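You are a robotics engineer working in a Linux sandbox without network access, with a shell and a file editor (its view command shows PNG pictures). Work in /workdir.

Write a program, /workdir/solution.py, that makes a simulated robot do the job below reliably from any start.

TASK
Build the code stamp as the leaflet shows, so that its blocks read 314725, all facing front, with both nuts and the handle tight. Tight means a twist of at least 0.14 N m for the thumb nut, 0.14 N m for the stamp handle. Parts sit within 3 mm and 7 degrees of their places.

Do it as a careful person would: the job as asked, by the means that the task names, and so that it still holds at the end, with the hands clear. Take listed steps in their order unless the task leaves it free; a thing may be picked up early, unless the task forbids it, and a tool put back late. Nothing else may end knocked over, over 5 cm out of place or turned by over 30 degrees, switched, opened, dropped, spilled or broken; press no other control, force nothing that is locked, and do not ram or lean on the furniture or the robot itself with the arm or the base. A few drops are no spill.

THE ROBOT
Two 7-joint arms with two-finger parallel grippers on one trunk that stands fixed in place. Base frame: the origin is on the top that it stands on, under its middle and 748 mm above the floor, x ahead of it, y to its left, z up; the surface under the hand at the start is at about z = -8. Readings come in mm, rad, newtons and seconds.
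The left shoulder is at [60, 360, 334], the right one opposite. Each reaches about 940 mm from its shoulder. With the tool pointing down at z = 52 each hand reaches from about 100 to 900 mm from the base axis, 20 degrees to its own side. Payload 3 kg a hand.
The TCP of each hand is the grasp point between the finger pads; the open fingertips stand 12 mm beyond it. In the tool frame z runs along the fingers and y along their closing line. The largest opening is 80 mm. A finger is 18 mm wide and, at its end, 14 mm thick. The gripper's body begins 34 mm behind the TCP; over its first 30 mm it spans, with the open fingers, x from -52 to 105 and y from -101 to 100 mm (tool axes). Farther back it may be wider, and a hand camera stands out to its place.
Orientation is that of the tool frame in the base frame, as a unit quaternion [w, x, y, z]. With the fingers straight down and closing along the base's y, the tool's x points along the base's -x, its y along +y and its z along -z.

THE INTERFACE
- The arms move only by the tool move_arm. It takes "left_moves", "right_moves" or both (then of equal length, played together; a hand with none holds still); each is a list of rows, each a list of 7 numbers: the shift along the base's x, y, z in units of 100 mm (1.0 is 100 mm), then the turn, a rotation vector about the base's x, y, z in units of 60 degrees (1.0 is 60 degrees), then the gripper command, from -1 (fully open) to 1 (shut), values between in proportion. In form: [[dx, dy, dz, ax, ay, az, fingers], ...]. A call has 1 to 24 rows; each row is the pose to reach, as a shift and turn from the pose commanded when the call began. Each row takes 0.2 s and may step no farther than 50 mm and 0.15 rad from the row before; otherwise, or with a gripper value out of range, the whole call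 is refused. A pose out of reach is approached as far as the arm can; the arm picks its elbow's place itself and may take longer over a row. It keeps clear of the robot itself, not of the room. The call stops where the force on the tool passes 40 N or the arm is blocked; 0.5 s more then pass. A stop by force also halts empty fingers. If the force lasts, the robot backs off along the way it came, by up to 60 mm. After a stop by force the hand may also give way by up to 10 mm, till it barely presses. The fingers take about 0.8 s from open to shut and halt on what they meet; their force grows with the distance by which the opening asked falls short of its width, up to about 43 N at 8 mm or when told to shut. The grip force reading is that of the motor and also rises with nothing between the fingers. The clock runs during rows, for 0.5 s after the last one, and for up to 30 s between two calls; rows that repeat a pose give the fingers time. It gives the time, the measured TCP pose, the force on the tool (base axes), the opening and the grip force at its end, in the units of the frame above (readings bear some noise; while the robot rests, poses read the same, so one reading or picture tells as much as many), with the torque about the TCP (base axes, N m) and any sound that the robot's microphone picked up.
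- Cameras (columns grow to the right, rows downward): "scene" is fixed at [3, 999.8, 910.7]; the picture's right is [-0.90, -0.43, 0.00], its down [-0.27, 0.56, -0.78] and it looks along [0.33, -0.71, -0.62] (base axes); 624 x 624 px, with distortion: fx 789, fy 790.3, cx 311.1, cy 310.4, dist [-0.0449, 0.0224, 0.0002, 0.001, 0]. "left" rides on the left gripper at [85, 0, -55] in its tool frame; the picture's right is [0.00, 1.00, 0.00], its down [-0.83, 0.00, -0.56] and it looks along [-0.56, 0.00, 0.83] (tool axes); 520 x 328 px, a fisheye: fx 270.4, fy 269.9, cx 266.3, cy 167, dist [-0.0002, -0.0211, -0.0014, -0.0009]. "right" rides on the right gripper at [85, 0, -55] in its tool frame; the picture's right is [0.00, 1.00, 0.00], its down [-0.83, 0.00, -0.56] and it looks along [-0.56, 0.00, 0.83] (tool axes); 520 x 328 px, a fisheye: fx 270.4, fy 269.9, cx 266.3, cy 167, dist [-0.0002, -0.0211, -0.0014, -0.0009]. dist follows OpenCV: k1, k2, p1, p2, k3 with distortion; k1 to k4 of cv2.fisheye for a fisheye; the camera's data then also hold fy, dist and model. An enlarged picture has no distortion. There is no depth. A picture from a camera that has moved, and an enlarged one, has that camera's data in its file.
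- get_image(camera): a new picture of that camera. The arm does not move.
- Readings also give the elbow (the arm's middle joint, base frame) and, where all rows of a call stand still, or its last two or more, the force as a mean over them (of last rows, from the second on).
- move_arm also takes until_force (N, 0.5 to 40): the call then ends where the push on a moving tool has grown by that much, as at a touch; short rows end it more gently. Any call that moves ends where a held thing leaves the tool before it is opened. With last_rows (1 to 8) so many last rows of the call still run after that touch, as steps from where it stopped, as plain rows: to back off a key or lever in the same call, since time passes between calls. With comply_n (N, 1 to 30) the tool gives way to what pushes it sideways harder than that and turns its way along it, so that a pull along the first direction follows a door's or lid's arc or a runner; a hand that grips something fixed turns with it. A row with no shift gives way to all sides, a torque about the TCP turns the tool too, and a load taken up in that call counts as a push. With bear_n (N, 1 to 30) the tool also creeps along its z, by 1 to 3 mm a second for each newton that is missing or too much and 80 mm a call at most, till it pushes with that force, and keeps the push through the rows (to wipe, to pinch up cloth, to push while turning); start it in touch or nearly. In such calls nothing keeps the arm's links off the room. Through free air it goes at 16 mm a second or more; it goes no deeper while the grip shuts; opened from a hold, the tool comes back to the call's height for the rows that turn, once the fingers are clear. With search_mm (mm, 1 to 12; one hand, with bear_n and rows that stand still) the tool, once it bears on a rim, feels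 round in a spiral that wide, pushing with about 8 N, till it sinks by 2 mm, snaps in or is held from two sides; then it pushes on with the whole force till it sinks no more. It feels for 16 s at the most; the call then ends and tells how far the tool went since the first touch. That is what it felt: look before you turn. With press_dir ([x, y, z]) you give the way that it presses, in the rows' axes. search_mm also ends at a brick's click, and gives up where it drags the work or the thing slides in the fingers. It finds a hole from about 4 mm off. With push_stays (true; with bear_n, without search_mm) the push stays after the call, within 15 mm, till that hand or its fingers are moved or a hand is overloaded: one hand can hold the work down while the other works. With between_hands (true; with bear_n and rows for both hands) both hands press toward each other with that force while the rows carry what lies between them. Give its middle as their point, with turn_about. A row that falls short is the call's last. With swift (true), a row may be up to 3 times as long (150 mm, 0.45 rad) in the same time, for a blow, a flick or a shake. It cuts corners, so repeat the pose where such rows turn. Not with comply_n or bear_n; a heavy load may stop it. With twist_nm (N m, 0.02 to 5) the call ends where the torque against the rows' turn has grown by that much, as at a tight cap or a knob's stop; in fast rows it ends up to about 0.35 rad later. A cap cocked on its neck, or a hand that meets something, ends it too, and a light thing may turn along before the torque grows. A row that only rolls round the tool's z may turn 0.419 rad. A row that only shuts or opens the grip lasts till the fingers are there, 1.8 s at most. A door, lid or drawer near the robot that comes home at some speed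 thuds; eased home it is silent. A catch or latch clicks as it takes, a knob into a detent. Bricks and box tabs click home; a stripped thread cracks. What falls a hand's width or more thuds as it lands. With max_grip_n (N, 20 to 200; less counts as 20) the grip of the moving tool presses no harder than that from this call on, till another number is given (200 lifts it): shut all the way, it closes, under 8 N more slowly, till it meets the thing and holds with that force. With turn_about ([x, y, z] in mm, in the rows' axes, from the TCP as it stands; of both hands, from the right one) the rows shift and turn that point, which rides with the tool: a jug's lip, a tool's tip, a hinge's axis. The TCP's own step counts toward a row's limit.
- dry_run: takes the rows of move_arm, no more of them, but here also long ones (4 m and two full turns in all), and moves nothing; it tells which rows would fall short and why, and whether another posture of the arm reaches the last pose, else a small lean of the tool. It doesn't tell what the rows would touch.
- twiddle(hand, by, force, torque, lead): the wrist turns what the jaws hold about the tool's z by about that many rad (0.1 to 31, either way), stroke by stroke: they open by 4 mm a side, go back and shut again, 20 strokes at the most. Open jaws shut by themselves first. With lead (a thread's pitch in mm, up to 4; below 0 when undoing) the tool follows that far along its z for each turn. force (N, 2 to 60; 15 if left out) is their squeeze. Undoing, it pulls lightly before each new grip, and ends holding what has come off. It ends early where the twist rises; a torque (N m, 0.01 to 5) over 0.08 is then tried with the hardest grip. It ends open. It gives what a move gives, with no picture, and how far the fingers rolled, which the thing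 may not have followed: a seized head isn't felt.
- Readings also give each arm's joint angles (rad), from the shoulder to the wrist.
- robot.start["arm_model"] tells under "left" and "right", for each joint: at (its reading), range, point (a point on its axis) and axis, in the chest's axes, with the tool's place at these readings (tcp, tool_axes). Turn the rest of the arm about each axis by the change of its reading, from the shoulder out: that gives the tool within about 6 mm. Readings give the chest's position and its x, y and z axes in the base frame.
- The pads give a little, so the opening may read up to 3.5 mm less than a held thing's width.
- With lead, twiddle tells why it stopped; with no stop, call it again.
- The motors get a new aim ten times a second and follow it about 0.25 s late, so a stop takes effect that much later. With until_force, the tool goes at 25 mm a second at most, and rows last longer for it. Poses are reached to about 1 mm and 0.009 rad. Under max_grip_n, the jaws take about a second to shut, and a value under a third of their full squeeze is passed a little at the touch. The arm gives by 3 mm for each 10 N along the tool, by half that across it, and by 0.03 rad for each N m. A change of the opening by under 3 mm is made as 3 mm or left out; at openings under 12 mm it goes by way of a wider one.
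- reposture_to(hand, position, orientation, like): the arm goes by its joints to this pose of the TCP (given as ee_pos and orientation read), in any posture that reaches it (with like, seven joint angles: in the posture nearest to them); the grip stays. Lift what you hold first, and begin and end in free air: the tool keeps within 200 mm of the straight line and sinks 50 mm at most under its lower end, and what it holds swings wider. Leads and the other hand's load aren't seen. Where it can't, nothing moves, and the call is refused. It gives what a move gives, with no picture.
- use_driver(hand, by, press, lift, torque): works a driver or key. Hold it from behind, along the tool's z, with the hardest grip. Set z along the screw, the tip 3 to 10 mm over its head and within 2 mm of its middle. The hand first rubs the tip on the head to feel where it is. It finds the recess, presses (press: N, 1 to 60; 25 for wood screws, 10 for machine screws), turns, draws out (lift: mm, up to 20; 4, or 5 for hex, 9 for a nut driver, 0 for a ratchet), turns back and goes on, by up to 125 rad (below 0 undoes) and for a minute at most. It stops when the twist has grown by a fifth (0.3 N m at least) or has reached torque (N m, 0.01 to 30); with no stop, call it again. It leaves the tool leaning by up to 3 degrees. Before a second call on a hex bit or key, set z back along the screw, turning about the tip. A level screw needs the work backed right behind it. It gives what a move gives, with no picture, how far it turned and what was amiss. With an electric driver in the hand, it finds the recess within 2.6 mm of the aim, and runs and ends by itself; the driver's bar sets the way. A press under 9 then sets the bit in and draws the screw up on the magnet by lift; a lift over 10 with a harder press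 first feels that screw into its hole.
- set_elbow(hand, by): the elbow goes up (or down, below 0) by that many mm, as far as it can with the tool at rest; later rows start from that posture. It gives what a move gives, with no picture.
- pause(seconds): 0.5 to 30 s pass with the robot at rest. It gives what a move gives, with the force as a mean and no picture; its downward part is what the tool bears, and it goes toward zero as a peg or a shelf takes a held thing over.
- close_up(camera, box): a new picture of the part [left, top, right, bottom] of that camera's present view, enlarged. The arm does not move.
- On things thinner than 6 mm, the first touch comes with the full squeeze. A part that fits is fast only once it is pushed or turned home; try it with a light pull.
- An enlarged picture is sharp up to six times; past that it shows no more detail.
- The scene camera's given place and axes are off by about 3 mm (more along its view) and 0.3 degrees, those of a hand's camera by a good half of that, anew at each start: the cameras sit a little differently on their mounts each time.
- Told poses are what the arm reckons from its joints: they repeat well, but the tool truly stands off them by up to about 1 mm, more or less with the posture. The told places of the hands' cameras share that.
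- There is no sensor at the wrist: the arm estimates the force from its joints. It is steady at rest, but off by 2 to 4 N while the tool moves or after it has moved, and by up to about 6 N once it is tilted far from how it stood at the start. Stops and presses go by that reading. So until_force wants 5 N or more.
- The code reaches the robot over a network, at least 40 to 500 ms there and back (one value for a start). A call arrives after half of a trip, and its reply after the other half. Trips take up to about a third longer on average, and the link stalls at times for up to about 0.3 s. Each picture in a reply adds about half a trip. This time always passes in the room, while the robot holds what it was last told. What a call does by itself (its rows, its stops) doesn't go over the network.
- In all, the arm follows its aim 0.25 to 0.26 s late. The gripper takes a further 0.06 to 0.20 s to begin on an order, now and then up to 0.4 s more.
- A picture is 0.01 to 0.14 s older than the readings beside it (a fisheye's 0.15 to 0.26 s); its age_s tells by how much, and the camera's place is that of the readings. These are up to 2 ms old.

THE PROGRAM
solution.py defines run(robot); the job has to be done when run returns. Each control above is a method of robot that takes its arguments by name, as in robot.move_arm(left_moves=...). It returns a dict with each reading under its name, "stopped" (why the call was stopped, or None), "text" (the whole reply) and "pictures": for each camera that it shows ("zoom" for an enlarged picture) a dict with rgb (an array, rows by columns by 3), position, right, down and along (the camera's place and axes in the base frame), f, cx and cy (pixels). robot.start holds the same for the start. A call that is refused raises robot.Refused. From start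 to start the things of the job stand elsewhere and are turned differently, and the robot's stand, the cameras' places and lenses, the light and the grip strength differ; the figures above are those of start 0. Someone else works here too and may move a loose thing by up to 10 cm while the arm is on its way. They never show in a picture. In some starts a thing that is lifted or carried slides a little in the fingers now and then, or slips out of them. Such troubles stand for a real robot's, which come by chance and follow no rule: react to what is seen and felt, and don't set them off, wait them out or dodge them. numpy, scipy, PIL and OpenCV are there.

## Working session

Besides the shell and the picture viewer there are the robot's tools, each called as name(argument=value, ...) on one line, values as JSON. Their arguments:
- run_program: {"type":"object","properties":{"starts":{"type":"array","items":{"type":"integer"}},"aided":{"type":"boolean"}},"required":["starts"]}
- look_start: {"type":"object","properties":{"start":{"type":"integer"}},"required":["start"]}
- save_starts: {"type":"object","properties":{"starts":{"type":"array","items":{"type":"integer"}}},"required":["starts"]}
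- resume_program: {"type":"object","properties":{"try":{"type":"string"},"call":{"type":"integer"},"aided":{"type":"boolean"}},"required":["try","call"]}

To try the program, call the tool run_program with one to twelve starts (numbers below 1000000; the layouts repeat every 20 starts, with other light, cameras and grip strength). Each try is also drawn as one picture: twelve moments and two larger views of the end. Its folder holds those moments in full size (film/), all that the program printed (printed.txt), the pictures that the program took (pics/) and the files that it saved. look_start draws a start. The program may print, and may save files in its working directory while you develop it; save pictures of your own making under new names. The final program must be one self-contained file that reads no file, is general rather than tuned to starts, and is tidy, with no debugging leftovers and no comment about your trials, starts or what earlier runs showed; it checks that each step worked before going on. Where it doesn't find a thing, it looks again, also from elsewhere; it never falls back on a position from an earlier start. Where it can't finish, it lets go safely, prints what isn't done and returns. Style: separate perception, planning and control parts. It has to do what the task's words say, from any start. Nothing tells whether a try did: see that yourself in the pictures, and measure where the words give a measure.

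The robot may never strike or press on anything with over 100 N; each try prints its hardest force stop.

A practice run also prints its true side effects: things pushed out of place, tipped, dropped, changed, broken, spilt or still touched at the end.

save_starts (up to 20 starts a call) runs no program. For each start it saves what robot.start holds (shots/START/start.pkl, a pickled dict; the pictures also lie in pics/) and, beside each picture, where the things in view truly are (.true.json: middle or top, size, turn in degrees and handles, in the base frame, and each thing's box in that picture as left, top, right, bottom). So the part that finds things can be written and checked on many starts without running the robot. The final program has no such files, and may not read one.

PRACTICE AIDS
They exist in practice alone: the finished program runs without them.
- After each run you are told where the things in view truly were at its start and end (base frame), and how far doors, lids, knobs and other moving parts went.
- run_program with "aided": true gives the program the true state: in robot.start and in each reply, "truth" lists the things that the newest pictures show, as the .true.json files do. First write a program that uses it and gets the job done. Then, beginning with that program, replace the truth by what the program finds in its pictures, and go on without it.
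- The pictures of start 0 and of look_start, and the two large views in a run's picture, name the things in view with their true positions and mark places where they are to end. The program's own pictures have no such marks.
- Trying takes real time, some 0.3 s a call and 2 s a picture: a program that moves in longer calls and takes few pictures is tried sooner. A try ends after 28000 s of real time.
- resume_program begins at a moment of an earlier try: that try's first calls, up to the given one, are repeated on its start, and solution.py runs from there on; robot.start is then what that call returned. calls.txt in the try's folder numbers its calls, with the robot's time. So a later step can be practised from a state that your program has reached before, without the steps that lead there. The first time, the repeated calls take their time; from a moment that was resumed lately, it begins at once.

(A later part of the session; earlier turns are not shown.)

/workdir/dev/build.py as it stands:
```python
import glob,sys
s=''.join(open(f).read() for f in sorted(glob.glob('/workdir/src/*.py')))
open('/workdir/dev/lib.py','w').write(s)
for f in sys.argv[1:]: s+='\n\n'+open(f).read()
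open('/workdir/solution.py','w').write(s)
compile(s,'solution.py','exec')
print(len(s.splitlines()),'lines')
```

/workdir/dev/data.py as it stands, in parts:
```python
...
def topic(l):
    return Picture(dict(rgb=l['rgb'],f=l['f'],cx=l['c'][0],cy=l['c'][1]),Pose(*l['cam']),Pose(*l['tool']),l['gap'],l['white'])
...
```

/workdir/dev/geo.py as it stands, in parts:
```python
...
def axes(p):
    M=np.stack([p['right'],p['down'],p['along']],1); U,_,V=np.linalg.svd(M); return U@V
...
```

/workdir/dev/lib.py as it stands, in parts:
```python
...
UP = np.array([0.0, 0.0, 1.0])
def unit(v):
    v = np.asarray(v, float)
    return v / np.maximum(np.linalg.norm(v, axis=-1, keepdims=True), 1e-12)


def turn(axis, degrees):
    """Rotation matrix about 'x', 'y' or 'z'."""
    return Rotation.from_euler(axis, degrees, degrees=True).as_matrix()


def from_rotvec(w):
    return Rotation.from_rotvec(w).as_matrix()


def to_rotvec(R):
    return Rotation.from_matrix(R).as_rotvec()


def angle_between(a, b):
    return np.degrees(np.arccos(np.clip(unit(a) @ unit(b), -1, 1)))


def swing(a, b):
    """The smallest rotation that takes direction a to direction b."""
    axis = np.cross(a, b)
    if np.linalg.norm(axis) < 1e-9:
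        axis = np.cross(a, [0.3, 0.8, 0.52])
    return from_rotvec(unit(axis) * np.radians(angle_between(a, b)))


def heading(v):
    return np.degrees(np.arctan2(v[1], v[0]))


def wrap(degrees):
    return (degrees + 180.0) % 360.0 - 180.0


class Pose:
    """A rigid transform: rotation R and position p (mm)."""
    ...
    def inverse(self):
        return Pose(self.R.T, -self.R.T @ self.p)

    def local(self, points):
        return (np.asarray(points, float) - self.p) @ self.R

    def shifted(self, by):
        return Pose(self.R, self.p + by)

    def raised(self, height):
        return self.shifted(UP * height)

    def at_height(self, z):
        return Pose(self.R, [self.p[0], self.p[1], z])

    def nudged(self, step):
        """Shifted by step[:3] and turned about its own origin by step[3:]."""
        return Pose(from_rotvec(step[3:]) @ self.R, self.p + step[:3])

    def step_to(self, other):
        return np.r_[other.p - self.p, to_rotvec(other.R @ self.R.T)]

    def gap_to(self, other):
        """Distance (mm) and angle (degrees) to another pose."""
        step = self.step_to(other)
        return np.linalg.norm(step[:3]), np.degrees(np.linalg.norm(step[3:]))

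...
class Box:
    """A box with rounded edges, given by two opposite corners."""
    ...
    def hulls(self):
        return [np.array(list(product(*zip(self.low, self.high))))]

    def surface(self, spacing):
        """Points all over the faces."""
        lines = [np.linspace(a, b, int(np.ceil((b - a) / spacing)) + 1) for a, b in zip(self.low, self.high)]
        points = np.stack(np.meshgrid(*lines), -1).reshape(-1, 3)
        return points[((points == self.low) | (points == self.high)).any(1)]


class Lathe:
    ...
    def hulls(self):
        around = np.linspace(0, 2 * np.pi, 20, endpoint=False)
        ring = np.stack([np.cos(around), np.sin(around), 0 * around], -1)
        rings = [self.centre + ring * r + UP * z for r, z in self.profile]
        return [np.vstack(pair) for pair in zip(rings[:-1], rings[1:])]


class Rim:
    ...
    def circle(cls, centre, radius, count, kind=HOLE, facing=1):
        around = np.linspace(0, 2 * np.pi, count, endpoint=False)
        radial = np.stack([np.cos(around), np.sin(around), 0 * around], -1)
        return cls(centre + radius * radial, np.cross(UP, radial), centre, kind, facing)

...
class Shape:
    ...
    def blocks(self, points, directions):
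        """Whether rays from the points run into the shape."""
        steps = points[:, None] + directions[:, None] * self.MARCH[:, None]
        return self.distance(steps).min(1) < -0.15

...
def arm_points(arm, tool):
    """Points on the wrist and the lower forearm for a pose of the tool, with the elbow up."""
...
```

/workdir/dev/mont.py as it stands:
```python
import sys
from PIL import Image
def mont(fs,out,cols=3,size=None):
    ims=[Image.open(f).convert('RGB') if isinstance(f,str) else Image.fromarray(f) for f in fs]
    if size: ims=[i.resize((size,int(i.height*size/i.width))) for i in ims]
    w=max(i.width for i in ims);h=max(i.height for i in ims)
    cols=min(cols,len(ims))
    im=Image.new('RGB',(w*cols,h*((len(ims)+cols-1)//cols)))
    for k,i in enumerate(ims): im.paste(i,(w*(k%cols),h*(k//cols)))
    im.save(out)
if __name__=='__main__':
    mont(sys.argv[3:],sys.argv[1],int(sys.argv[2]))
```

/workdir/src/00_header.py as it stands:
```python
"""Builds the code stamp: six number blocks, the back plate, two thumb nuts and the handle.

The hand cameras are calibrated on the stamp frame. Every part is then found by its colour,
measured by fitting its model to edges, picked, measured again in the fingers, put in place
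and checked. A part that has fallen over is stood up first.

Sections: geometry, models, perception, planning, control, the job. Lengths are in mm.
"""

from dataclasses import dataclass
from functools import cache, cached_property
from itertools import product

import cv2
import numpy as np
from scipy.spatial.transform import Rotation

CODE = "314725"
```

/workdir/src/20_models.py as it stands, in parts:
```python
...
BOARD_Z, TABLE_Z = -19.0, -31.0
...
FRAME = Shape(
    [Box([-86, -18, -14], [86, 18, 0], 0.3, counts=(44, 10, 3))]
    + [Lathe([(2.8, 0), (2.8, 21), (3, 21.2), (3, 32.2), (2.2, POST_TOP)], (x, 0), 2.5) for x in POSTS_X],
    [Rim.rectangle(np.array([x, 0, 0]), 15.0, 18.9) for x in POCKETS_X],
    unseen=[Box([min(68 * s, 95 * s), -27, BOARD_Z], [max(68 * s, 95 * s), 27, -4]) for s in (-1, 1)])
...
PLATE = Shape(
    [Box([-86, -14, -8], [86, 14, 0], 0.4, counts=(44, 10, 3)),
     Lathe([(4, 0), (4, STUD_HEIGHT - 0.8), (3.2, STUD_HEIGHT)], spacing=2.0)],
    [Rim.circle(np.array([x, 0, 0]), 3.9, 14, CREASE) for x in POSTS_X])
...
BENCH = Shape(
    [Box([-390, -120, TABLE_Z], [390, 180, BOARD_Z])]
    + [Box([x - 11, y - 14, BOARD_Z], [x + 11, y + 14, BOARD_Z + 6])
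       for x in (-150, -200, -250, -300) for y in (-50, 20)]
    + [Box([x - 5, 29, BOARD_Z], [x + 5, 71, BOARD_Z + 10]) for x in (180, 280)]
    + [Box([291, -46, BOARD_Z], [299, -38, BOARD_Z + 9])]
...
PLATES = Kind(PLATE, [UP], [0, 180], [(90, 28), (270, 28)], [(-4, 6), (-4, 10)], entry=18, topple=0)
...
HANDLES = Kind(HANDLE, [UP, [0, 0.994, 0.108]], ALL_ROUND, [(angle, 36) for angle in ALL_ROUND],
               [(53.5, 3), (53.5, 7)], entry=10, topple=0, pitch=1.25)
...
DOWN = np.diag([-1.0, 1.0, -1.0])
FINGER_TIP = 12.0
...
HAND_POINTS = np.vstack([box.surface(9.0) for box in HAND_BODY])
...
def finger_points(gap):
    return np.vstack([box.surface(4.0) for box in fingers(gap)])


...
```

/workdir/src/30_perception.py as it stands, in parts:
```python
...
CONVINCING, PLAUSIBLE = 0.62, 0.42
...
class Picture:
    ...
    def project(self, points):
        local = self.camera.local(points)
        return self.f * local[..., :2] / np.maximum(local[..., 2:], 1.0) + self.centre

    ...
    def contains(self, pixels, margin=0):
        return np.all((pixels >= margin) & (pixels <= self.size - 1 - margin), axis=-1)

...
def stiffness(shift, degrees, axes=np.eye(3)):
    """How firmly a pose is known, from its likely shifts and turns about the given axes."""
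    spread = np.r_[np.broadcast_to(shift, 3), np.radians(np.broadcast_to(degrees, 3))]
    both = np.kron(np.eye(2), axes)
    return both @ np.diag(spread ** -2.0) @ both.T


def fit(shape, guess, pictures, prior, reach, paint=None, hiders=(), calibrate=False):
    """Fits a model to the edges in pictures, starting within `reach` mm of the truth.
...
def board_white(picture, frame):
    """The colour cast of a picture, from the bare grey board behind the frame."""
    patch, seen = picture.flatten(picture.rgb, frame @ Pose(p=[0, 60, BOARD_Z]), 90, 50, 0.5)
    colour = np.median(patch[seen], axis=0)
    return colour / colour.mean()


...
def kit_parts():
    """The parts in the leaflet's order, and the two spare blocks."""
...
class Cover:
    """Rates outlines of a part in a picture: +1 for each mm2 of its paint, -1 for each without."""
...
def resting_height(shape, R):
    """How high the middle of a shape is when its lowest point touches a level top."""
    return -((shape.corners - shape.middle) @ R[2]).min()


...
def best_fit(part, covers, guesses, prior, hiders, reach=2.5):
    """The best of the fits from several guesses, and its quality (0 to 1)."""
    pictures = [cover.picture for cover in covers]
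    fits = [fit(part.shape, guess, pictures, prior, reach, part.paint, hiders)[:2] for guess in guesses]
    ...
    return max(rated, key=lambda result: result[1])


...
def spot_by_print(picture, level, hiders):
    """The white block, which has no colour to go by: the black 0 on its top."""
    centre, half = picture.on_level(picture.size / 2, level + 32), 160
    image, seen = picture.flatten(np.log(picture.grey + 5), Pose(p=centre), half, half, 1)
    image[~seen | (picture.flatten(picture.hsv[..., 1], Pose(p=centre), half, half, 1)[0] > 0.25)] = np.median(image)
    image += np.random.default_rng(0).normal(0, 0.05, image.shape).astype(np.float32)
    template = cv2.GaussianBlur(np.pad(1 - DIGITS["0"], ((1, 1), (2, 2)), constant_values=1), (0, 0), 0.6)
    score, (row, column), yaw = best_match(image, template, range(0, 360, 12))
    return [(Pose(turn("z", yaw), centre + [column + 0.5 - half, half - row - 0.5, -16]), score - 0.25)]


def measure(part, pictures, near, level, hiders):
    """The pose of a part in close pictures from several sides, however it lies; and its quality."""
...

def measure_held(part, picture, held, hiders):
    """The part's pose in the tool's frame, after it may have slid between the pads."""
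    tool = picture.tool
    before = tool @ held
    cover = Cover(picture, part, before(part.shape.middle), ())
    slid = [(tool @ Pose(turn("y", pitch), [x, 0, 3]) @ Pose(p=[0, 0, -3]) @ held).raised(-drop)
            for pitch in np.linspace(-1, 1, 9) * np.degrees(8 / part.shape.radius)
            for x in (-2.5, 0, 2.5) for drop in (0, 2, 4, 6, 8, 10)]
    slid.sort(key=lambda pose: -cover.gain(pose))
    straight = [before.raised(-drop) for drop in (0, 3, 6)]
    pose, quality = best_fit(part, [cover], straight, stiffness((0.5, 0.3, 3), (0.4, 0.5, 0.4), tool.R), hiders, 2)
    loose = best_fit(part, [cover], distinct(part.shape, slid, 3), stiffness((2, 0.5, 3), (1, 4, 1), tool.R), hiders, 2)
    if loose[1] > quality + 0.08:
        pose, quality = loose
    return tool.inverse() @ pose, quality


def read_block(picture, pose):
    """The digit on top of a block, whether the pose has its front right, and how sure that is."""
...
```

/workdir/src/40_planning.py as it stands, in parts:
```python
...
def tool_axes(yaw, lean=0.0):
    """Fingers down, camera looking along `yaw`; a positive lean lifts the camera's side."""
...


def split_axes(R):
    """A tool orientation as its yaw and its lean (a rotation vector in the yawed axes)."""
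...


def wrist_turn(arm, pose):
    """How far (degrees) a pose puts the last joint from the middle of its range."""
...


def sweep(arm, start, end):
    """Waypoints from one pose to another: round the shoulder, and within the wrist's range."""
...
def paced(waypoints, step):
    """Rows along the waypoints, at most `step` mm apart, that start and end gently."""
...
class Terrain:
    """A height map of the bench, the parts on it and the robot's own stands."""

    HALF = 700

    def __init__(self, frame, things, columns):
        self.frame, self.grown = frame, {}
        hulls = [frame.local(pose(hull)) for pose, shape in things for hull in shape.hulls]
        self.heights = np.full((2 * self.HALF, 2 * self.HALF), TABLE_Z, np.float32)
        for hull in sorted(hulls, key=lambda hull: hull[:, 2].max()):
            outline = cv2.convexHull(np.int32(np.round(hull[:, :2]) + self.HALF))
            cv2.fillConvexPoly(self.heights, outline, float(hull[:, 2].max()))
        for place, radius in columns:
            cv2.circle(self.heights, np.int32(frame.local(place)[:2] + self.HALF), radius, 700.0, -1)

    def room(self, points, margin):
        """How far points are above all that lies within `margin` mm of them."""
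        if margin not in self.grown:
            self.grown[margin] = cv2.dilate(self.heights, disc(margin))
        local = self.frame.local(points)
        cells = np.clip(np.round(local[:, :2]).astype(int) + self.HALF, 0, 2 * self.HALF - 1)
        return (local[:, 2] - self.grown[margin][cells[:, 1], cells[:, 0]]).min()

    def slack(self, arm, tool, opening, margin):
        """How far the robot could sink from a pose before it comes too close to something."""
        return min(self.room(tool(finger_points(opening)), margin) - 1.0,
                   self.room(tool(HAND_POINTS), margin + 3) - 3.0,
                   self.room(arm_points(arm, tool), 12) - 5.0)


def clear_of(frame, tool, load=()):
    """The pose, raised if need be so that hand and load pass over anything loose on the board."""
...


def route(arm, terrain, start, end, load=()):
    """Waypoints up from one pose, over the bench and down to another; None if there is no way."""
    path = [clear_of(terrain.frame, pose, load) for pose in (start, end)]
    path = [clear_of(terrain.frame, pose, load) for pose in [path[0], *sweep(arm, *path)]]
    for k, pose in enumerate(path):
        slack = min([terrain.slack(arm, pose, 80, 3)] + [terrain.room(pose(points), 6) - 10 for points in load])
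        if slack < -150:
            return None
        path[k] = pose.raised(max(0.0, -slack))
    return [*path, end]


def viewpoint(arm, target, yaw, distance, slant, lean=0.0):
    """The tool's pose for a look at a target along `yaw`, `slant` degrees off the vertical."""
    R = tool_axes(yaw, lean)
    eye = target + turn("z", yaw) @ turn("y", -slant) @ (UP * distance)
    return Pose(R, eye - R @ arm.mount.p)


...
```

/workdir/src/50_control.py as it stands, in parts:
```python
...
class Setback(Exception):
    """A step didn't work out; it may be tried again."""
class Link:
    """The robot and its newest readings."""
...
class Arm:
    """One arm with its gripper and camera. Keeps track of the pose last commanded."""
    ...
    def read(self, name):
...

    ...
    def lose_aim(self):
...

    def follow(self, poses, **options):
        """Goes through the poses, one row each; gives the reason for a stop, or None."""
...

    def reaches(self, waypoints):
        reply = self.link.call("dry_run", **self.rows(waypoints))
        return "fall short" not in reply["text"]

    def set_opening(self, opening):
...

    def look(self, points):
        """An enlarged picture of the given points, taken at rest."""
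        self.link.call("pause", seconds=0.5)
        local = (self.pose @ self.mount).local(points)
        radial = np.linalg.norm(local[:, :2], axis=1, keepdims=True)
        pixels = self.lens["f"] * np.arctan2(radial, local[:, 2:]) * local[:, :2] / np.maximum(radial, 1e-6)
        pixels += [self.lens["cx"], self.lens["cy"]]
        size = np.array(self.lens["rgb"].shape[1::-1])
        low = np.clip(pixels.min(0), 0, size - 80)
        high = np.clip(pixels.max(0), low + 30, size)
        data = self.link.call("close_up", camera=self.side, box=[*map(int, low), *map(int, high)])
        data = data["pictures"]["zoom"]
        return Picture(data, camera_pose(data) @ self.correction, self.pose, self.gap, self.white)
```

```bash
cd /workdir && cat >> src/30_perception.py <<'E'


def overlap(shape, pose, other):
    """Whether a shape in a pose would take up the same space as another part."""
    middle = pose(shape.middle)
    return min(other.shape.distance(other.pose.local(middle)), shape.distance(pose.local(other.middle))) < 3


class Bench:
    """What is known of the work: the frame, the parts fitted to it and sightings of the others."""

    def __init__(self, frame):
        self.frame = frame
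        self.wanted, spares = kit_parts()
        self.parts = self.wanted + spares
        self.fitted, self.sightings = [], []

    @property
    def level(self):
        return self.frame([0, 0, BOARD_Z])[2]

    @property
    def loose(self):
        return [part for part in self.parts if part not in self.fitted]

    def things(self, but=()):
        """Poses and shapes of the frame and of the parts whose places are known."""
        known = [(part.pose, part.shape) for part in self.parts if part.pose is not None and part not in but]
        return known if FRAME in but else [(self.frame, FRAME), *known]

    def settle(self):
        """Gives each loose part its best sighting that no better one contradicts."""
        for part in self.parts:
            part.pose = self.frame @ part.place if part in self.fitted else None
        for _, part, pose in sorted(self.sightings, key=lambda sighting: -sighting[0]):
            others = [other for other in self.parts if other.pose is not None]
            if part.pose is None and not any(overlap(part.shape, pose, other) for other in others):
                part.pose = pose

    def forget(self, part):
        """The part is no longer where it was thought to be."""
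        self.sightings = [(quality, seen, pose) for quality, seen, pose in self.sightings
                          if part.pose is None or seen.paint is not part.paint or not overlap(seen.shape, pose, part)]
        self.settle()

    def pin(self, part, pose):
        """The part is known to be in this pose."""
        self.sightings = [sighting for sighting in self.sightings if sighting[1] is not part]
        self.sightings.append((2.0, part, pose))
        self.settle()

    def fix(self, part, pose):
        """The part has been fitted to the frame."""
        part.place = self.frame.inverse() @ pose
        self.fitted.append(part)
        self.settle()

    def survey(self, picture):
        """Replaces the sightings within a wide picture by what it shows."""
        def shown(part, pose):
            return picture.contains(picture.project(pose(part.shape.corners)), 10).all()

        hiders = self.things(but=self.loose)
        self.sightings = [sighting for sighting in self.sightings if not shown(*sighting[1:])]
        self.sightings += [(quality, part, pose) for part in self.loose
                           for pose, quality in spot(part, picture, self.frame, hiders) if quality > PLAUSIBLE]
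        self.settle()
E
python3 - <<'E'
s=open('/workdir/src/30_perception.py').read()
s=s.replace("score - 0.25)]","score - 0.38)]")
s=s.replace('''    return [(Pose(turn("z", yaw), centre + [column + 0.5 - half, half - row - 0.5, -16]), score - 0.38)]''','''    pose = Pose(turn("z", yaw), centre + [column + 0.5 - half, half - row - 0.5, -16])
    return [(pose, score - 0.25)] if score > 0.8 else []''')
open('/workdir/src/30_perception.py','w').write(s)

s=open('/workdir/src/40_planning.py').read()
a=s.index('def viewpoint(')
s=s[:a]+'''def viewpoints(arm, terrain, target, stances):
    """Poses of the tool for a look at a target, the easiest first.

    A stance is the camera's distance, its slant from the vertical and the tool's lean.
    """
    sense = -1 if arm.side == "left" else 1
    for (distance, slant, lean), aside in product(stances, (0, 50, 25, -25, 75, 100, -50, 130, -80)):
        yaw = heading(target - arm.shoulder) + sense * aside
        R = tool_axes(yaw, lean)
        eye = target + turn("z", yaw) @ turn("y", -slant) @ (UP * distance)
        pose = clear_of(terrain.frame, Pose(R, eye - R @ arm.mount.p))
        if terrain.slack(arm, pose, 80, 6) > 0:
            yield pose


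def strain(arm, tool):
    """How awkward a pose is for an arm; infinite where the wrist can't turn so far."""
    roll = abs(wrist_turn(arm, tool))
    reach = np.linalg.norm((tool([0, 0, -207]) - arm.shoulder)[:2])
    lean = angle_between(tool.R[:, 2], -UP)
    return np.inf if roll > 158 or lean > 68 else (roll / 110) ** 2 + ((reach - 480) / 200) ** 2 + (lean / 50) ** 2


def way_out(tool):
    """The steepest direction in which the fingers can leave a part without touching it."""
    return unit(UP - tool.R[2, 1] * tool.R[:, 1])


@dataclass
class Grip:
    """A way to hold a part: the tool's pose in the part's frame."""

    tool: Pose
    width: float
    cost: float

    @property
    def opening(self):
        return self.width + 12


@dataclass
class Transfer:
    """A part is taken by a grip and put in a pose: its place in the stamp, or one on the board."""

    grip: Grip
    target: Pose
    final: bool
    cost: float


def free_grips(arm, terrain, part, slants, margin):
    """The grips that the hand has room for on a part as it lies, the best first."""
    kind, found = part.kind, []
    for (angle, width), slant, (rank, (height, depth)) in product(kind.sides, slants, enumerate(kind.holds)):
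        R = tool_axes(angle - 90, slant)
        grip = Grip(Pose(R, UP * height - depth * R[:, 2]), width, rank + (width < kind.sides[0][1]))
        tool = part.pose @ grip.tool
        grip.cost += strain(arm, tool) + (tool.R[2, 1] / 0.1) ** 2
        if grip.cost < 40 and terrain.slack(arm, tool, grip.opening, margin) > 0:
            found.append(grip)
    return sorted(found, key=lambda grip: grip.cost)


def final_transfers(arm, around_part, around_goal, part, goal, margin):
    """Ways to take a part straight to its place."""
    transfers = []
    for grip in free_grips(arm, around_part, part, [0], margin):
        if grip.width == part.kind.sides[0][1]:
            targets = [goal @ Pose(turn("z", spin)) for spin in part.kind.spins]
            costs = [strain(arm, target @ grip.tool) for target in targets]
            for k in np.argsort(costs)[:6:2 if part.kind.pitch else 1]:
                if costs[k] < np.inf and around_goal.slack(arm, targets[k] @ grip.tool, grip.opening, 1) > 0:
                    transfers.append(Transfer(grip, targets[k], True, grip.cost + costs[k]))
    return transfers


def clearings(terrain, kind):
    """Spots on the bare board with room for a part and the fingers round it."""
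    patch = Box([-max(45, kind.shape.radius + 15), -45, 0], [max(45, kind.shape.radius + 15), 45, 0]).surface(5.0)
    spots = [np.array([x, y, BOARD_Z]) for x, y in product(range(-180, 181, 60), (75, 110, -75))]
    return [terrain.frame(spot) for spot in spots if terrain.room(terrain.frame(patch + spot), 1) > -1]


def set_downs(arm, terrain, kind, grip, margin):
    """Ways to let a held part go on the board: upright if that can be done, else on its side."""
    held, frame, spots = grip.tool.inverse(), terrain.frame, clearings(terrain, kind)
    level = frame([0, 0, BOARD_Z])[2]
    for (face, up), ease in product(enumerate(kind.rests[:3]), {0, kind.topple / 2, kind.topple}):
        tip = to_rotvec(swing(DOWN @ held.R @ unit(up), UP))
        leaning = from_rotvec(tip - unit(tip) * min(np.radians(ease), np.linalg.norm(tip))) @ DOWN
        if angle_between(leaning[:, 2], -UP) > 68 or (face and ease):
            continue
        R = leaning @ held.R
        pose = Pose(R, UP * resting_height(kind.shape, R) - R @ kind.shape.middle)
        tool = pose @ grip.tool
        drop = max(0, 1.5 - tool(finger_points(grip.opening))[:, 2].min(), 3.5 - tool(HAND_POINTS)[:, 2].min())
        if drop > kind.topple / 7:
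            continue
        transfers = []
        for spot, yaw in product(spots, range(0, 360, 20)):
            target = Pose(turn("z", yaw), [*spot[:2], level + drop]) @ pose
            askew = 0 if kind.pitch else abs(wrap(target.yaw - frame.yaw)) / 90
            cost = strain(arm, target @ grip.tool) + 20 * (face > 0) + ease / 20 + askew + (spot[0] < frame.p[0])
            transfers.append(Transfer(grip, target, False, grip.cost + cost))
        for transfer in sorted(transfers, key=lambda transfer: transfer.cost)[:30]:
            if transfer.cost < np.inf and terrain.slack(arm, transfer.target @ grip.tool, grip.opening, margin) > 0:
                yield transfer


def relocations(arm, terrain, part, margin):
    """Ways to move a part to a clearing, standing it up if it has fallen over."""
    transfers = []
    for grip in free_grips(arm, terrain, part, range(-165, 181, 5), margin)[:60]:
        transfers += islice(set_downs(arm, terrain, part.kind, grip, margin), 4)
    return transfers
'''
open('/workdir/src/40_planning.py','w').write(s)
s=open('/workdir/src/00_header.py').read()
s=s.replace("import product","import islice, product")
open('/workdir/src/00_header.py','w').write(s)

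s=open('/workdir/src/50_control.py').read()
s=s.replace('''    def reaches(self''','''    def feel(self, target, force, step):
        """Creeps towards a pose until something is touched; gives how far short it stopped."""
        move = self.aim.step_to(target)
        count = 1 + int(np.linalg.norm(move[:3]) / step)
        self.follow([self.aim.nudged(move * (k + 1) / count) for k in range(count)], until_force=force)
        return self.pose.gap_to(target)[0]

    def reaches(self''')
s=s.replace('''    def look(self''','''    def holds(self, width):
        return self.opening == 0 and width - 4 < self.gap < width + 3

    def look(self''')
open('/workdir/src/50_control.py','w').write(s)
E
cat > src/60_job.py <<'E'


# ----------------------------------------------------------------------------
# The job
# ----------------------------------------------------------------------------

ATTEMPTS = 10
TIGHTENING_TORQUE = 0.22

# Camera stances (distance, slant, lean) for wide and for close pictures.
WIDE = [(330, 30, 0), (330, 15, 15), (330, 42, -12), (400, 42, -12)]
CLOSE = [(150, 28, 0), (175, 40, -8), (210, 48, -15), (190, 10, 20)]

# The middles of the stretches of board that one wide picture covers, in the frame's axes.
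TILES = [(x, y) for y in (0, 120, -110) for x in (0, -240, 240)]


def surround(shape, pose, margin=12.0):
    """Points that enclose a shape with some room to spare."""
    return pose(shape.middle + (shape.corners - shape.middle) * (1 + margin / shape.radius))


class Cell:
    """The robot at the bench: moves one arm at a time over it and keeps the bench's map true."""

    def __init__(self, robot):
        link = Link(robot)
        self.arms = [Arm(link, "left"), Arm(link, "right")]
        self.arm = self.bench = None
        self.load = None    # the part in the fingers and the grip on it

    def terrain(self, but=()):
        frame = self.bench.frame
        columns = [(arm.shoulder, 100) for arm in self.arms] + [(np.zeros(3), 75)]
        return Terrain(frame, [(frame, BENCH), *self.bench.things(but)], columns)

    def path_to(self, pose):
        load = [self.load[1].tool.local(self.load[0].shape.corners)] if self.load else []
        return route(self.arm, self.terrain(), self.arm.aim, pose, load)

    def go(self, pose):
        path = self.path_to(pose)
        if path is None:
            raise Setback("there is no clear way for the arm")
        self.arm.move(*path, step=25.0 if self.load else 40.0)

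    def park(self, arm):
        rest = Pose(tool_axes(0), [380, 600 * np.sign(arm.shoulder[1]), 380])
        if arm.aim.gap_to(rest)[0] > 20:
            high = arm.aim.at_height(max(arm.aim.p[2], 380))
            arm.move(high, *sweep(arm, high, rest))

    def use(self, arm):
        if arm is not self.arm:
            for other in self.arms:
                self.park(other)
            self.arm = arm

    def find_frame(self):
        """The frame's rough pose, from above the space in front of the robot."""
        arm = self.arm
        arm.set_opening(80)
        for x, y in ((300, 0), (300, 120), (300, -120), (400, 0), (220, 0)):
            centre, above = np.array([x, y, 25.0]), Pose(tool_axes(0), [max(x - 50, 250), y, 320])
            arm.move(*sweep(arm, arm.aim, above))
            frame = find_frame(arm.look(centre + [[-130, -230, 0], [-130, 230, 0], [160, 0, 0]]), centre)
            if frame is not None:
                return frame
        raise Setback("the stamp frame wasn't found")

    def calibrate(self):
        """Finds how the camera sits on the hand: from four sides of the frame, and by a touch."""
        arm, frame = self.arm, self.bench.frame
        sense = -1 if arm.side == "left" else 1
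        pictures = []
        for yaw in (0, 60, 120, 180):
            self.go(Pose(tool_axes(frame.yaw + 90 + sense * yaw), frame([0, 0, 85])))
            pictures.append(arm.look(np.vstack([frame(FRAME.corners), arm.pose([[0, 55, -12], [0, -55, -12]])])))
        frame, support, mount = fit(FRAME, frame, pictures, stiffness(3, (0.3, 0.3, 1)), 6, calibrate=True)
        if support < PLAUSIBLE:
            raise Setback("the stamp frame isn't seen clearly")
        arm.white = board_white(pictures[0], frame)

        arm.set_opening(0)
        top = Pose(tool_axes(frame.yaw + 90 + sense * 90), frame([0, 0, FINGER_TIP]))
        self.go(top.raised(10))
        if arm.feel(top.raised(-6), force=7, step=0.8) < 1:
            raise Setback("the stamp frame wasn't felt")
        error = arm.pose.p[2] - top.p[2]
        arm.move(top.raised(80))
        arm.set_opening(80)
        arm.correction = mount @ Pose(p=(arm.mount @ mount).R.T @ [0, 0, -error])
        self.bench.frame = frame.raised(error)

    def view(self, target, points, stances, unlike=()):
        """A picture of the points round a target, from another side than the pictures `unlike`."""
        arm, terrain = self.arm, self.terrain()
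        others = [(pose, shape) for pose, shape in self.bench.things() if shape.distance(pose.local(target)) > 3]

        def hidden(pose):
            sight = unit(pose(arm.mount.p) - target)
            return any(shape.blocks(place.local([target]), sight[None] @ place.R)[0] for place, shape in others)

        def fresh(pose):
            return all(angle_between(pose(arm.mount.p) - target, seen.camera.p - target) > 17 for seen in unlike)

        for pose in islice(filter(fresh, sorted(viewpoints(arm, terrain, target, stances), key=hidden)), 24):
            path = route(arm, terrain, arm.aim, pose)
            if path and arm.reaches(path):
                arm.move(*path)
                return arm.look(points)
        raise Setback(f"the {arm.side} camera can't get a view")

    def survey(self, x, y):
        """Looks for parts on a stretch of the board."""
        frame = self.bench.frame
        self.arm.set_opening(80)
        tile = Box([x - 150, y - 125, BOARD_Z], [x + 150, y + 125, 20])
        self.bench.survey(self.view(frame([x, y, BOARD_Z]), frame(tile.hulls[0]), WIDE))

    def inspect(self, part):
        """Measures a part that has been sighted; gives whether it is really there."""
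        bench, near = self.bench, part.middle
        points = near + Box(-np.ones(3), np.ones(3)).hulls[0] * [1, 1, 0.5] * (part.shape.radius + 14)
        stances = [(distance + 40 * (part.kind is PLATES), *angles) for distance, *angles in CLOSE]
        pictures = [self.view(near, points, stances)]
        pictures.append(self.view(near, points, stances, pictures))
        pose, quality = measure(part, pictures, near, bench.level, bench.things(but=[part]))
        if part.digit and pose.tilt < 30:
            digit, forward, score = max((read_block(picture, pose) for picture in pictures), key=lambda read: read[2])
            quality *= digit == part.digit and score > 0.7
            pose = pose @ Pose(turn("z", 0 if forward else 180))
        if quality < PLAUSIBLE:
            bench.forget(part)
            return False
        bench.pin(part, pose)
        return True

    def arm_for(self, place, shunned=None):
        """The arm at work if it reaches a place with ease, else the one that is farther from it."""
        def distance(arm):
            return np.linalg.norm((place - arm.shoulder)[:2])

        arms = [arm for arm in self.arms if arm is not shunned]
        if self.arm in arms and 400 < distance(self.arm) < 800:
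            return self.arm
        return max(arms, key=lambda arm: min(distance(arm), 1200 - distance(arm)))

    def find(self, part, last_seen, shunned):
        """Finds and measures a part, searching outwards from where it was last seen."""
        frame = self.bench.frame
        near = frame.local(last_seen)[:2]
        tiles = [np.clip(near, [-300, -100], [300, 120]), *sorted(TILES, key=lambda tile: np.linalg.norm(tile - near))]
        while True:
            while part.pose is not None:
                self.use(self.arm_for(part.middle, shunned))
                if self.inspect(part):
                    return
            if not tiles:
                raise Setback("it wasn't found")
            self.use(self.arm_for(frame([*tiles[0], 0])))
            self.survey(*tiles.pop(0))


class Assembly(Cell):
    """Puts the stamp together, part by part."""

    def __init__(self, robot):
        super().__init__(robot)
        self.rng = np.random.default_rng(0)

    def prepare(self):
        self.use(self.arms[0])
        self.bench = Bench(self.find_frame())
        for arm, stretches in zip(self.arms, ((240,), (0, -240))):
            self.use(arm)
            self.calibrate()
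            for x in stretches:
                self.survey(x, 0)

    def goal(self, part):
        """Where a part belongs; the handle goes by the plate's stud."""
        if part.kind is HANDLES:
            return Pose(self.bench.frame.R, self.plate.pose.p)
        return self.bench.frame @ part.place

    @property
    def plate(self):
        return next(part for part in self.bench.parts if part.kind is PLATES)

    def first_reachable(self, transfers, part):
        """The cheapest transfer, give or take a little, that the arm can carry out."""
        arm, terrain = self.arm, self.terrain(but=[part])
        transfers = sorted(transfers, key=lambda transfer: transfer.cost + self.rng.uniform(0, 0.3))
        picks, places = {}, 0
        for transfer in transfers:
            grip = transfer.grip
            pick = arm.aim if self.load else part.pose @ grip.tool
            if id(grip) not in picks and len(picks) < 12:
                path = route(arm, terrain, arm.aim, pick)
                picks[id(grip)] = path if path and arm.reaches(path) else None
            if picks.get(id(grip)) and places < 12:
                places += 1
                path = route(arm, terrain, pick, transfer.target @ grip.tool)
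                if path and arm.reaches(picks[id(grip)] + path):
                    return transfer
        return None

    def plan(self, part):
        """Straight to the part's place if there is a way, else to a clearing first."""
        arm, around_part, around_goal = self.arm, self.terrain([part]), self.terrain([part, FRAME, *self.bench.fitted])
        for final, margin in ((True, 6), (True, 3), (False, 6), (False, 3), (True, 1), (False, 1)):
            if final:
                transfers = final_transfers(arm, around_part, around_goal, part, self.goal(part), margin)
            else:
                transfers = relocations(arm, around_part, part, margin)
            transfer = self.first_reachable(transfers if not final or part.pose.tilt < 25 else [], part)
            if transfer:
                return transfer
        return None

    def reach_round(self, part, grip):
        """Brings the open fingers round a part, after a last look at it."""
        arm = self.arm
        arm.set_opening(grip.opening)
        tool = part.pose @ grip.tool
        self.go(clear_of(self.bench.frame, tool.shifted(30 * way_out(tool))))
        picture = arm.look(surround(part.shape, part.pose))
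        pose, quality = remeasure(part, picture, part.pose, self.bench.things(but=[part]))
        if quality < PLAUSIBLE or part.pose.gap_to(pose)[0] > 2.5:
            raise Setback("it isn't where it was")
        tool = tool.shifted((pose.p - part.pose.p) / 2)
        arm.follow(paced([arm.aim, tool.shifted(30 * way_out(tool)), tool], 8), until_force=8)
        if arm.pose.gap_to(tool)[0] > 2.5:
            raise Setback("the fingers met something on the way down")

    def pick(self, part, grip):
        arm = self.arm
        self.reach_round(part, grip)
        self.load = part, Grip(part.pose.inverse() @ arm.pose, grip.width, 0)
        arm.set_opening(0)
        self.bench.forget(part)
        self.check_hold()
        arm.move(arm.aim.raised(12), step=3)

    def check_hold(self):
        if not self.arm.holds(self.load[1].width):
            raise Setback("it isn't between the fingers")

    def measure_load(self):
        """Looks how the part sits in the fingers now."""
        part, grip = self.load
        self.check_hold()
        picture = self.arm.look(surround(part.shape, (self.arm.pose @ grip.tool.inverse()).raised(-4), 16))
        held, quality = measure_held(part, picture, grip.tool.inverse(), self.bench.things(but=[part]))
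        if quality < PLAUSIBLE:
            raise Setback("it doesn't sit in the fingers as it should")
        grip.tool = held.inverse()

    def measure_seat(self):
        """Looks again at what the held part goes onto: the frame, or the plate on it."""
        arm, bench, (part, grip) = self.arm, self.bench, self.load
        shape, pose = (PLATE, self.plate.pose) if part.kind is HANDLES else (FRAME, bench.frame)
        hiders = [thing for thing in bench.things() if thing[1] is not shape]
        hiders.append((arm.pose @ grip.tool.inverse(), part.shape))
        picture = arm.look(pose(shape.corners))
        found, support, _ = fit(shape, pose, [picture], stiffness((2, 2, 0.2), (0.05, 0.05, 0.5)), 3, None, hiders)
        if support < 0.3:
            raise Setback("the frame isn't where it was")
        if shape is PLATE:
            self.plate.place = bench.frame.inverse() @ found
        else:
            bench.frame = found
        bench.settle()

    def let_go(self):
        """Opens the fingers a little and takes the hand up."""
        arm, (part, grip) = self.arm, self.load
        self.bench.pin(part, arm.pose @ grip.tool.inverse())
        arm.set_opening(grip.opening)
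        self.load = None
        self.back_off()

    def back_off(self):
        arm = self.arm
        above = clear_of(self.bench.frame, arm.aim)
        if above.p[2] > arm.aim.p[2] + 1:
            free = arm.aim.shifted(25 * way_out(arm.aim))
            arm.move(free, clear_of(self.bench.frame, free), step=15)

    def set_down(self, target):
        arm, grip = self.arm, self.load[1]
        self.go((target @ grip.tool).raised(30))
        self.measure_load()
        tool = target @ grip.tool
        arm.move(tool.raised(8), step=8)
        arm.feel(tool.raised(-1), force=6, step=1.5)
        self.let_go()

    def insert(self, target):
        """Lowers the held part into its place; feels round a little if it lands on a rim."""
        arm, (part, grip) = self.arm, self.load
        spin = self.goal(part).inverse() @ target
        entry = part.kind.entry
        self.go((target @ grip.tool).raised(entry + 8))
        for offset in ((0, 0), (0, 0), (0.9, 0), (-0.9, 0), (0, 0.9), (0, -0.9)):
            self.measure_load()
            self.measure_seat()
            tool = self.goal(part) @ Pose(p=[*offset, 0]) @ spin @ grip.tool
            arm.move(tool.raised(entry + 2), step=2)
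            short = arm.feel(tool.raised(-2), force=6, step=1.1) - 2
            self.check_hold()
            if short < (entry if part.kind.pitch else 1.5):
                return
            arm.move(arm.aim.at_height(tool.p[2] + entry + 8), step=4)
        raise Setback("it doesn't go into its place")

    def tighten(self):
        arm, (part, grip) = self.arm, self.load
        for _ in range(4):
            reply = arm.link.call("twiddle", hand=arm.side, by=25, force=20, torque=TIGHTENING_TORQUE, lead=part.kind.pitch)
            arm.lose_aim()
            if reply["stopped"]:
                break

    def sits_right(self, part, pose):
        goal = self.goal(part)
        spins = [goal @ Pose(turn("z", spin)) for spin in part.kind.spins]
        angle = pose.tilt if part.kind.pitch else min(spin.gap_to(pose)[1] for spin in spins)
        return np.linalg.norm((pose.p - goal.p)[:2]) < 2.2 and abs(pose.p[2] - goal.p[2]) < 1.8 and angle < 5

    def confirm(self, part):
        picture = self.arm.look(surround(part.shape, part.pose))
        pose, quality = remeasure(part, picture, part.pose, self.bench.things(but=[part]))
        if quality < PLAUSIBLE or not self.sits_right(part, pose):
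            raise Setback("it isn't seen in its place")
        self.bench.fix(part, pose)

    def recover(self):
        """Gets the hand empty and clear of the work after a setback."""
        arm = self.arm
        arm.lose_aim()
        if self.load and arm.holds(self.load[1].width):
            part, grip = self.load
            self.go(clear_of(self.bench.frame, arm.aim).raised(40))
            transfer = self.first_reachable(islice(set_downs(arm, self.terrain(), part.kind, grip, 3), 40), part)
            self.set_down(transfer.target)
        elif self.load:
            arm.set_opening(max(arm.gap, self.load[1].width) + 8)
            self.load = None
        self.back_off()

    def install(self, part):
        last_seen, shunned = self.bench.frame.p, None
        for _ in range(ATTEMPTS):
            try:
                self.find(part, last_seen, shunned)
                if not part.kind.pitch and self.sits_right(part, part.pose):
                    return self.bench.fix(part, part.pose)
                transfer = self.plan(part)
                shunned = None if transfer else self.arm
                if transfer is None:
                    raise Setback(f"the {self.arm.side} hand finds no way to move it")
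                self.pick(part, transfer.grip)
                if not transfer.final:
                    self.set_down(transfer.target)
                    continue
                self.insert(transfer.target)
                if part.kind.pitch:
                    self.tighten()
                self.let_go()
                return self.confirm(part)
            except Setback as setback:
                print(f"{part.name}: {setback}")
                last_seen = self.arm.pose.p
                self.recover()
        raise Setback(f"{part.name} couldn't be fitted")

    def build(self):
        self.prepare()
        for part in self.bench.wanted:
            self.install(part)
        self.park(self.arm)


def run(robot):
    assembly = Assembly(robot)
    try:
        assembly.build()
        print("The stamp is built.")
    except Setback as setback:
        print(f"Not done: {setback}")
E
python3 - <<'E'
s=open('/workdir/src/30_perception.py').read()
s=s.replace('''def measure_held(''','''def remeasure(part, picture, pose, hiders):
    """The pose of a part that is thought to be within a few mm of a pose; and its quality."""
    cover = Cover(picture, part, pose(part.shape.middle), hiders)
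    return best_fit(part, [cover], [pose], stiffness((2, 2, 1), 2), hiders, 3)


def measure_held(''')
open('/workdir/src/30_perception.py','w').write(s)
E
cat > dev/trace.py <<'E'
# dev shim: logs pictures and calls, checkpoints for resume
import pickle,time,sys,functools,os,traceback
np.set_printoptions(suppress=True,linewidth=200)
LOG=[]; CALLS=[0]; TRACE=open('trace.txt','w'); JOB=[None]
def say(*a):
    print(f"[{CALLS[0]}|{JOB[0].arms[0].link.reading['clock']:.0f}s]",*a,file=TRACE); TRACE.flush()
def show(P,rel=True):
    if rel and JOB[0].bench: P=JOB[0].bench.frame.inverse()@P
    return f"{P.p.round(1)}{Rotation.from_matrix(P.R).as_euler('xyz',degrees=True).round(1)}"
_call=Link.call
def call(self,control,**k):
    CALLS[0]+=1
    r=_call(self,control,**k)
    if control=='twiddle' or (control=='move_arm' and r['stopped'] and 'as was asked' not in r['stopped']):
        say(control,{a:b for a,b in k.items() if 'moves' not in a},r['stopped'],[l for l in r['text'].split('\n') if not l.startswith(('left_','right_','chest','clock'))][:3] if control=='twiddle' else '',show(JOB[0].arm.pose) if JOB[0].arm else '',JOB[0].arm and JOB[0].arm.gap)
    if control=='dry_run' and 'fall short' in r['text']: say('  dry',r['text'][28:110])
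    for l in r['text'].split('\n'):
        if 'sound' in l or 'heard' in l: say('SOUND',l[:150])
    return r
Link.call=call
_look=Arm.look
def look(self,points):
    p=_look(self,points); j=JOB[0]; b=j.bench
    LOG.append(dict(tag=sys._getframe(2).f_code.co_name if sys._getframe(1).f_code.co_name=='view' else sys._getframe(1).f_code.co_name,call=CALLS[0],side=self.side,rgb=p.rgb,f=p.f,c=p.centre,cam=(p.camera.R,p.camera.p),tool=(p.tool.R,p.tool.p),gap=p.gap,white=p.white,
        frame=b and (b.frame.R,b.frame.p),poses=b and {q.name:(q.pose.R,q.pose.p) for q in b.parts if q.pose is not None},load=j.load and (j.load[0].name,j.load[1].tool.R,j.load[1].tool.p)))
    return p
Arm.look=look
def wrapf(name,fmt):
    f=globals()[name]
    def g(*a,**k):
        t=time.process_time(); r=f(*a,**k); say(f'  {name}#{len(LOG)-1}',fmt(a,r),f'{time.process_time()-t:.1f}s'); return r
    globals()[name]=g
wrapf('measure',lambda a,r:f"{a[0].name} {show(r[0])} q{r[1]:.2f}")
wrapf('remeasure',lambda a,r:f"{show(r[0])} d{(r[0].p-a[2].p).round(1)} q{r[1]:.2f}")
wrapf('measure_held',lambda a,r:f"d{show(a[2].inverse()@r[0],0)} q{r[1]:.2f} gap{a[1].gap}")
def wrapm(cls,name,fmt):
    f=getattr(cls,name)
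    def g(self,*a,**k):
        t=time.process_time(); F=JOB[0].bench and JOB[0].bench.frame; r=f(self,*a,**k); say(f' {name}',fmt(self,a,r,F),f'{time.process_time()-t:.1f}s'); return r
    setattr(cls,name,g)
wrapm(Cell,'calibrate',lambda s,a,r,F:f"{s.arm.side} {show(s.bench.frame,0)} mount{(s.arm.mount.R@s.arm.correction.p).round(2)}")
wrapm(Cell,'survey',lambda s,a,r,F:f"#{len(LOG)-1} {np.round(a)} "+' '.join(f"{p.name[-5:]}{s.bench.frame.local(p.middle).round().astype(int)}t{p.pose.tilt:.0f}" for p in s.bench.loose if p.pose is not None))
wrapm(Assembly,'plan',lambda s,a,r,F:r and f"{s.arm.side} final={r.final} cost{r.cost:.1f} w{r.grip.width} pick{np.round(split_axes((a[0].pose@r.grip.tool).R)[0])},{np.degrees(split_axes((a[0].pose@r.grip.tool).R)[1]).round()} place{np.round(split_axes((r.target@r.grip.tool).R)[0])},{np.degrees(split_axes((r.target@r.grip.tool).R)[1]).round()} target{show(r.target)}")
wrapm(Assembly,'measure_seat',lambda s,a,r,F:f"#{len(LOG)-1} {show(F.inverse()@s.bench.frame,0)}")
wrapm(Arm,'feel',lambda s,a,r,F:f"short {r:.1f} {(s.pose.p-a[0].p).round(1)} F{s.force} gap{s.gap} gf{s.read('finger_force')}")
_recover=Assembly.recover
def recover(self,*a):
    say('SETBACK',sys.exc_info()[1]); return _recover(self,*a)
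Assembly.recover=recover
P2=lambda P:None if P is None else (P.R,P.p)
U2=lambda t:None if t is None else Pose(*t)
def state(j):
    b=j.bench; ix=b.parts.index
    return dict(call=CALLS[0],frame=P2(b.frame),places=[P2(p.place) for p in b.parts],fitted=[ix(p) for p in b.fitted],sight=[(q,ix(p),P2(P)) for q,p,P in b.sightings],arm=j.arms.index(j.arm),
        arms=[dict(mount=P2(a.mount),correction=P2(a.correction),aim=P2(a.aim),white=a.white,opening=a.opening,aim_checks=a.aim_checks) for a in j.arms])
STATES={}
_install=Assembly.install
def install(self,part):
    if part in self.bench.fitted: return
    STATES[round(self.arm.link.reading['clock'],1)]=state(self); say('=====',part.name)
    pickle.dump(STATES,open('states.pkl','wb'))
    if STOP and part.name==STOP: raise Setback('dev stop')
    return _install(self,part)
Assembly.install=install
_init=Assembly.__init__
def init(self,robot):
    JOB[0]=self
    if robot.start['clock']>0:
        sts=pickle.load(open(RESUME+'/states.pkl','rb')); k=min(sts,key=lambda t:abs(t-robot.start['clock'])); S=sts[k]
        assert abs(k-robot.start['clock'])<5,(k,robot.start['clock'])
        st=dict(robot.start); st['pictures']=LENS; st['arm_model']={'left':{'point':[[60,360,0]]},'right':{'point':[[60,-360,0]]}}
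        st.update({a:b for a,b in robot.pause(seconds=.5).items() if a!='pictures'}); robot.start=st; CALLS[0]=S['call']+1
        _init(self,robot)
        b=self.bench=Bench(U2(S['frame']))
        for p,P in zip(b.parts,S['places']): p.place=U2(P)
        b.fitted=[b.parts[i] for i in S['fitted']]; b.sightings=[(q,b.parts[i],U2(P)) for q,i,P in S['sight']]; b.settle()
        self.arm=self.arms[S['arm']]
        for a,d in zip(self.arms,S['arms']):
            for n,v in d.items(): setattr(a,n,U2(v) if isinstance(v,tuple) else v)
        self.prepare=lambda:None
    else:
        _init(self,robot); pickle.dump(robot.start['pictures'],open('lens.pkl','wb'))
Assembly.__init__=init
_run=run
def run(robot):
    global LENS
    if robot.start['clock']>0:
        LENS=pickle.load(open(RESUME+'/lens.pkl','rb')); pickle.dump(LENS,open('lens.pkl','wb'))
    try: _run(robot)
    except Exception: say(traceback.format_exc()); raise
    finally: pickle.dump(LOG,open('log.pkl','wb'))
RESUME=None; STOP=None
E
echo "STOP='left thumb nut'" > /tmp/o.py; python3 dev/build.py dev/trace.py /tmp/o.py
```

```text
1809 lines
```

run_program(starts=[4])

```text
start 4: the program ran to its end; ended at 14 s after 6 calls; force stops 0; side effects: none; picture: runs/016_start4/film.png
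truly, at the start (base frame, mm): number one block middle [272.0, 182.0, 25.0], turned -85.0 degrees; number two block middle [198.0, 226.0, 25.0], turned -85.0 degrees; number three block middle [280.0, 82.0, 25.0], turned -85.0 degrees; number four block middle [206.0, 126.0, 25.0], turned -85.0 degrees; number five block middle [268.0, 232.0, 25.0], turned -85.0 degrees; number seven block middle [211.0, 76.0, 25.0], turned -85.0 degrees; back plate middle [343.0, -294.0, 29.0], turned -85.0 degrees; thumb nut middle [247.0, -232.0, 17.0], turned -85.0 degrees; thumb nut middle [252.0, -292.0, 17.0], turned -85.0 degrees; stamp handle middle [258.0, -366.0, 45.0], turned -85.0 degrees; leaflet middle [573.0, -52.0, 130.0], turned -85.0 degrees; number zero block middle [276.0, 132.0, 25.0], turned -85.0 degrees
truly, at the end (base frame, mm): number one block middle [272.0, 182.0, 25.0], turned -85.0 degrees; number two block middle [198.0, 226.0, 25.0], turned -85.0 degrees; number three block middle [280.0, 82.0, 25.0], turned -85.0 degrees; number four block middle [206.0, 126.0, 25.0], turned -85.0 degrees; number five block middle [268.0, 232.0, 25.0], turned -85.0 degrees; number seven block middle [211.0, 76.0, 25.0], turned -85.0 degrees; back plate middle [343.0, -294.0, 29.0], turned -85.0 degrees; thumb nut middle [247.0, -232.0, 17.0], turned -85.0 degrees; thumb nut middle [252.0, -292.0, 17.0], turned -85.0 degrees; stamp handle middle [258.0, -366.0, 45.0], turned -85.0 degrees; stamp frame middle [273.0, -69.0, 38.0], turned -85.0 degrees; number zero block middle [276.0, 132.0, 25.0], turned -85.0 degrees; stamp kit board middle [303.0, -66.0, 11.0], turned -85.0 degrees; number six block middle [202.0, 176.0, 25.0], turned -85.0 degrees; leaflet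 middle [573.0, -52.0, 130.0], turned -85.0 degrees
Not done: there is no clear way for the arm
```

```bash
cd /workdir && cat runs/016_start4/trace.txt runs/016_start4/calls.txt; python3 - <<'E'
import sys; sys.path.insert(0,'dev')
from data import *
L=pickle.load(open('runs/016_start4/log.pkl','rb'))
p=topic(L[0]); F=find_frame(p,np.array([300,0,25.])); print(show(F))
class A: side='left'; shoulder=np.array([60,360,334.])
T=Terrain(F,[(F,BENCH),(F,FRAME)],[(A.shoulder,100),(A.shoulder*[1,-1,1],100),(np.zeros(3),75)])
for y in (0,-60,-120,-180):
  t=Pose(tool_axes(F.yaw+90+y),F([0,0,85]))
  print(y,T.room(t(finger_points(80)),3),T.room(t(HAND_POINTS),6),T.room(arm_points(A,t),12), arm_points(A,t).min(0),arm_points(A,t).max(0))
print(T.slack(A,p.tool,80,3))
E
```

```text
1 4.2 s move_arm
2 7.2 s move_arm
3 8.2 s move_arm
4 12.8 s move_arm
5 14.0 s pause
6 14.2 s close_up
[273.54 -67.61  27.94] [  0.12   0.11 -85.21]
0 72.87763269211896 85.84681261626267 210.31386542284815 [ 99.23269724 -87.49918011 259.93898354] [313.74203976 204.00314766 507.53565543]
-60 91.84514213352602 118.90162122672952 210.31386542284815 [ 99.23269724 -87.49918011 259.93898354] [313.74203976 204.00314766 507.53565543]
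-120 91.93002918581944 118.9345146360183 210.31386542284815 [ 99.23269724 -87.49918011 259.93898354] [313.74203976 204.00314766 507.53565543]
-180 72.87763269211896 85.84681261626267 210.31386542284815 [ 99.23269724 -87.49918011 259.93898354] [313.74203976 204.00314766 507.53565543]
-187.0722507097255
```

```bash
cd /workdir && python3 - <<'E'
s=open('/workdir/src/40_planning.py').read()
s=s.replace('''    """A height map of the bench, the parts on it and the robot's own stands."""''','''    """A height map of the bench and the parts on it; and columns (place, radius) to keep out of."""''')
s=s.replace("self.frame, self.grown = frame, {}","self.frame, self.columns, self.grown = frame, columns, {}")
s=s.replace('''        for place, radius in columns:
            cv2.circle(self.heights, np.int32(frame.local(place)[:2] + self.HALF), radius, 700.0, -1)
''','')
s=s.replace('''        return min(self.room(tool(finger_points(opening)), margin) - 1.0,
                   self.room(tool(HAND_POINTS), margin + 3) - 3.0,
''','''        hand = tool(HAND_POINTS)
        if any(np.linalg.norm((hand - place)[:, :2], axis=1).min() < radius for place, radius in self.columns):
            return -np.inf
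        return min(self.room(tool(finger_points(opening)), margin) - 1.0,
                   self.room(hand, margin + 3) - 3.0,
''')
s=s.replace('''    for k, pose in enumerate(path):
        slack''','''    for k, pose in enumerate(path[1:], 1):
        slack''')
open('/workdir/src/40_planning.py','w').write(s)
E
python3 dev/build.py dev/trace.py /tmp/o.py
```

```text
1810 lines
```

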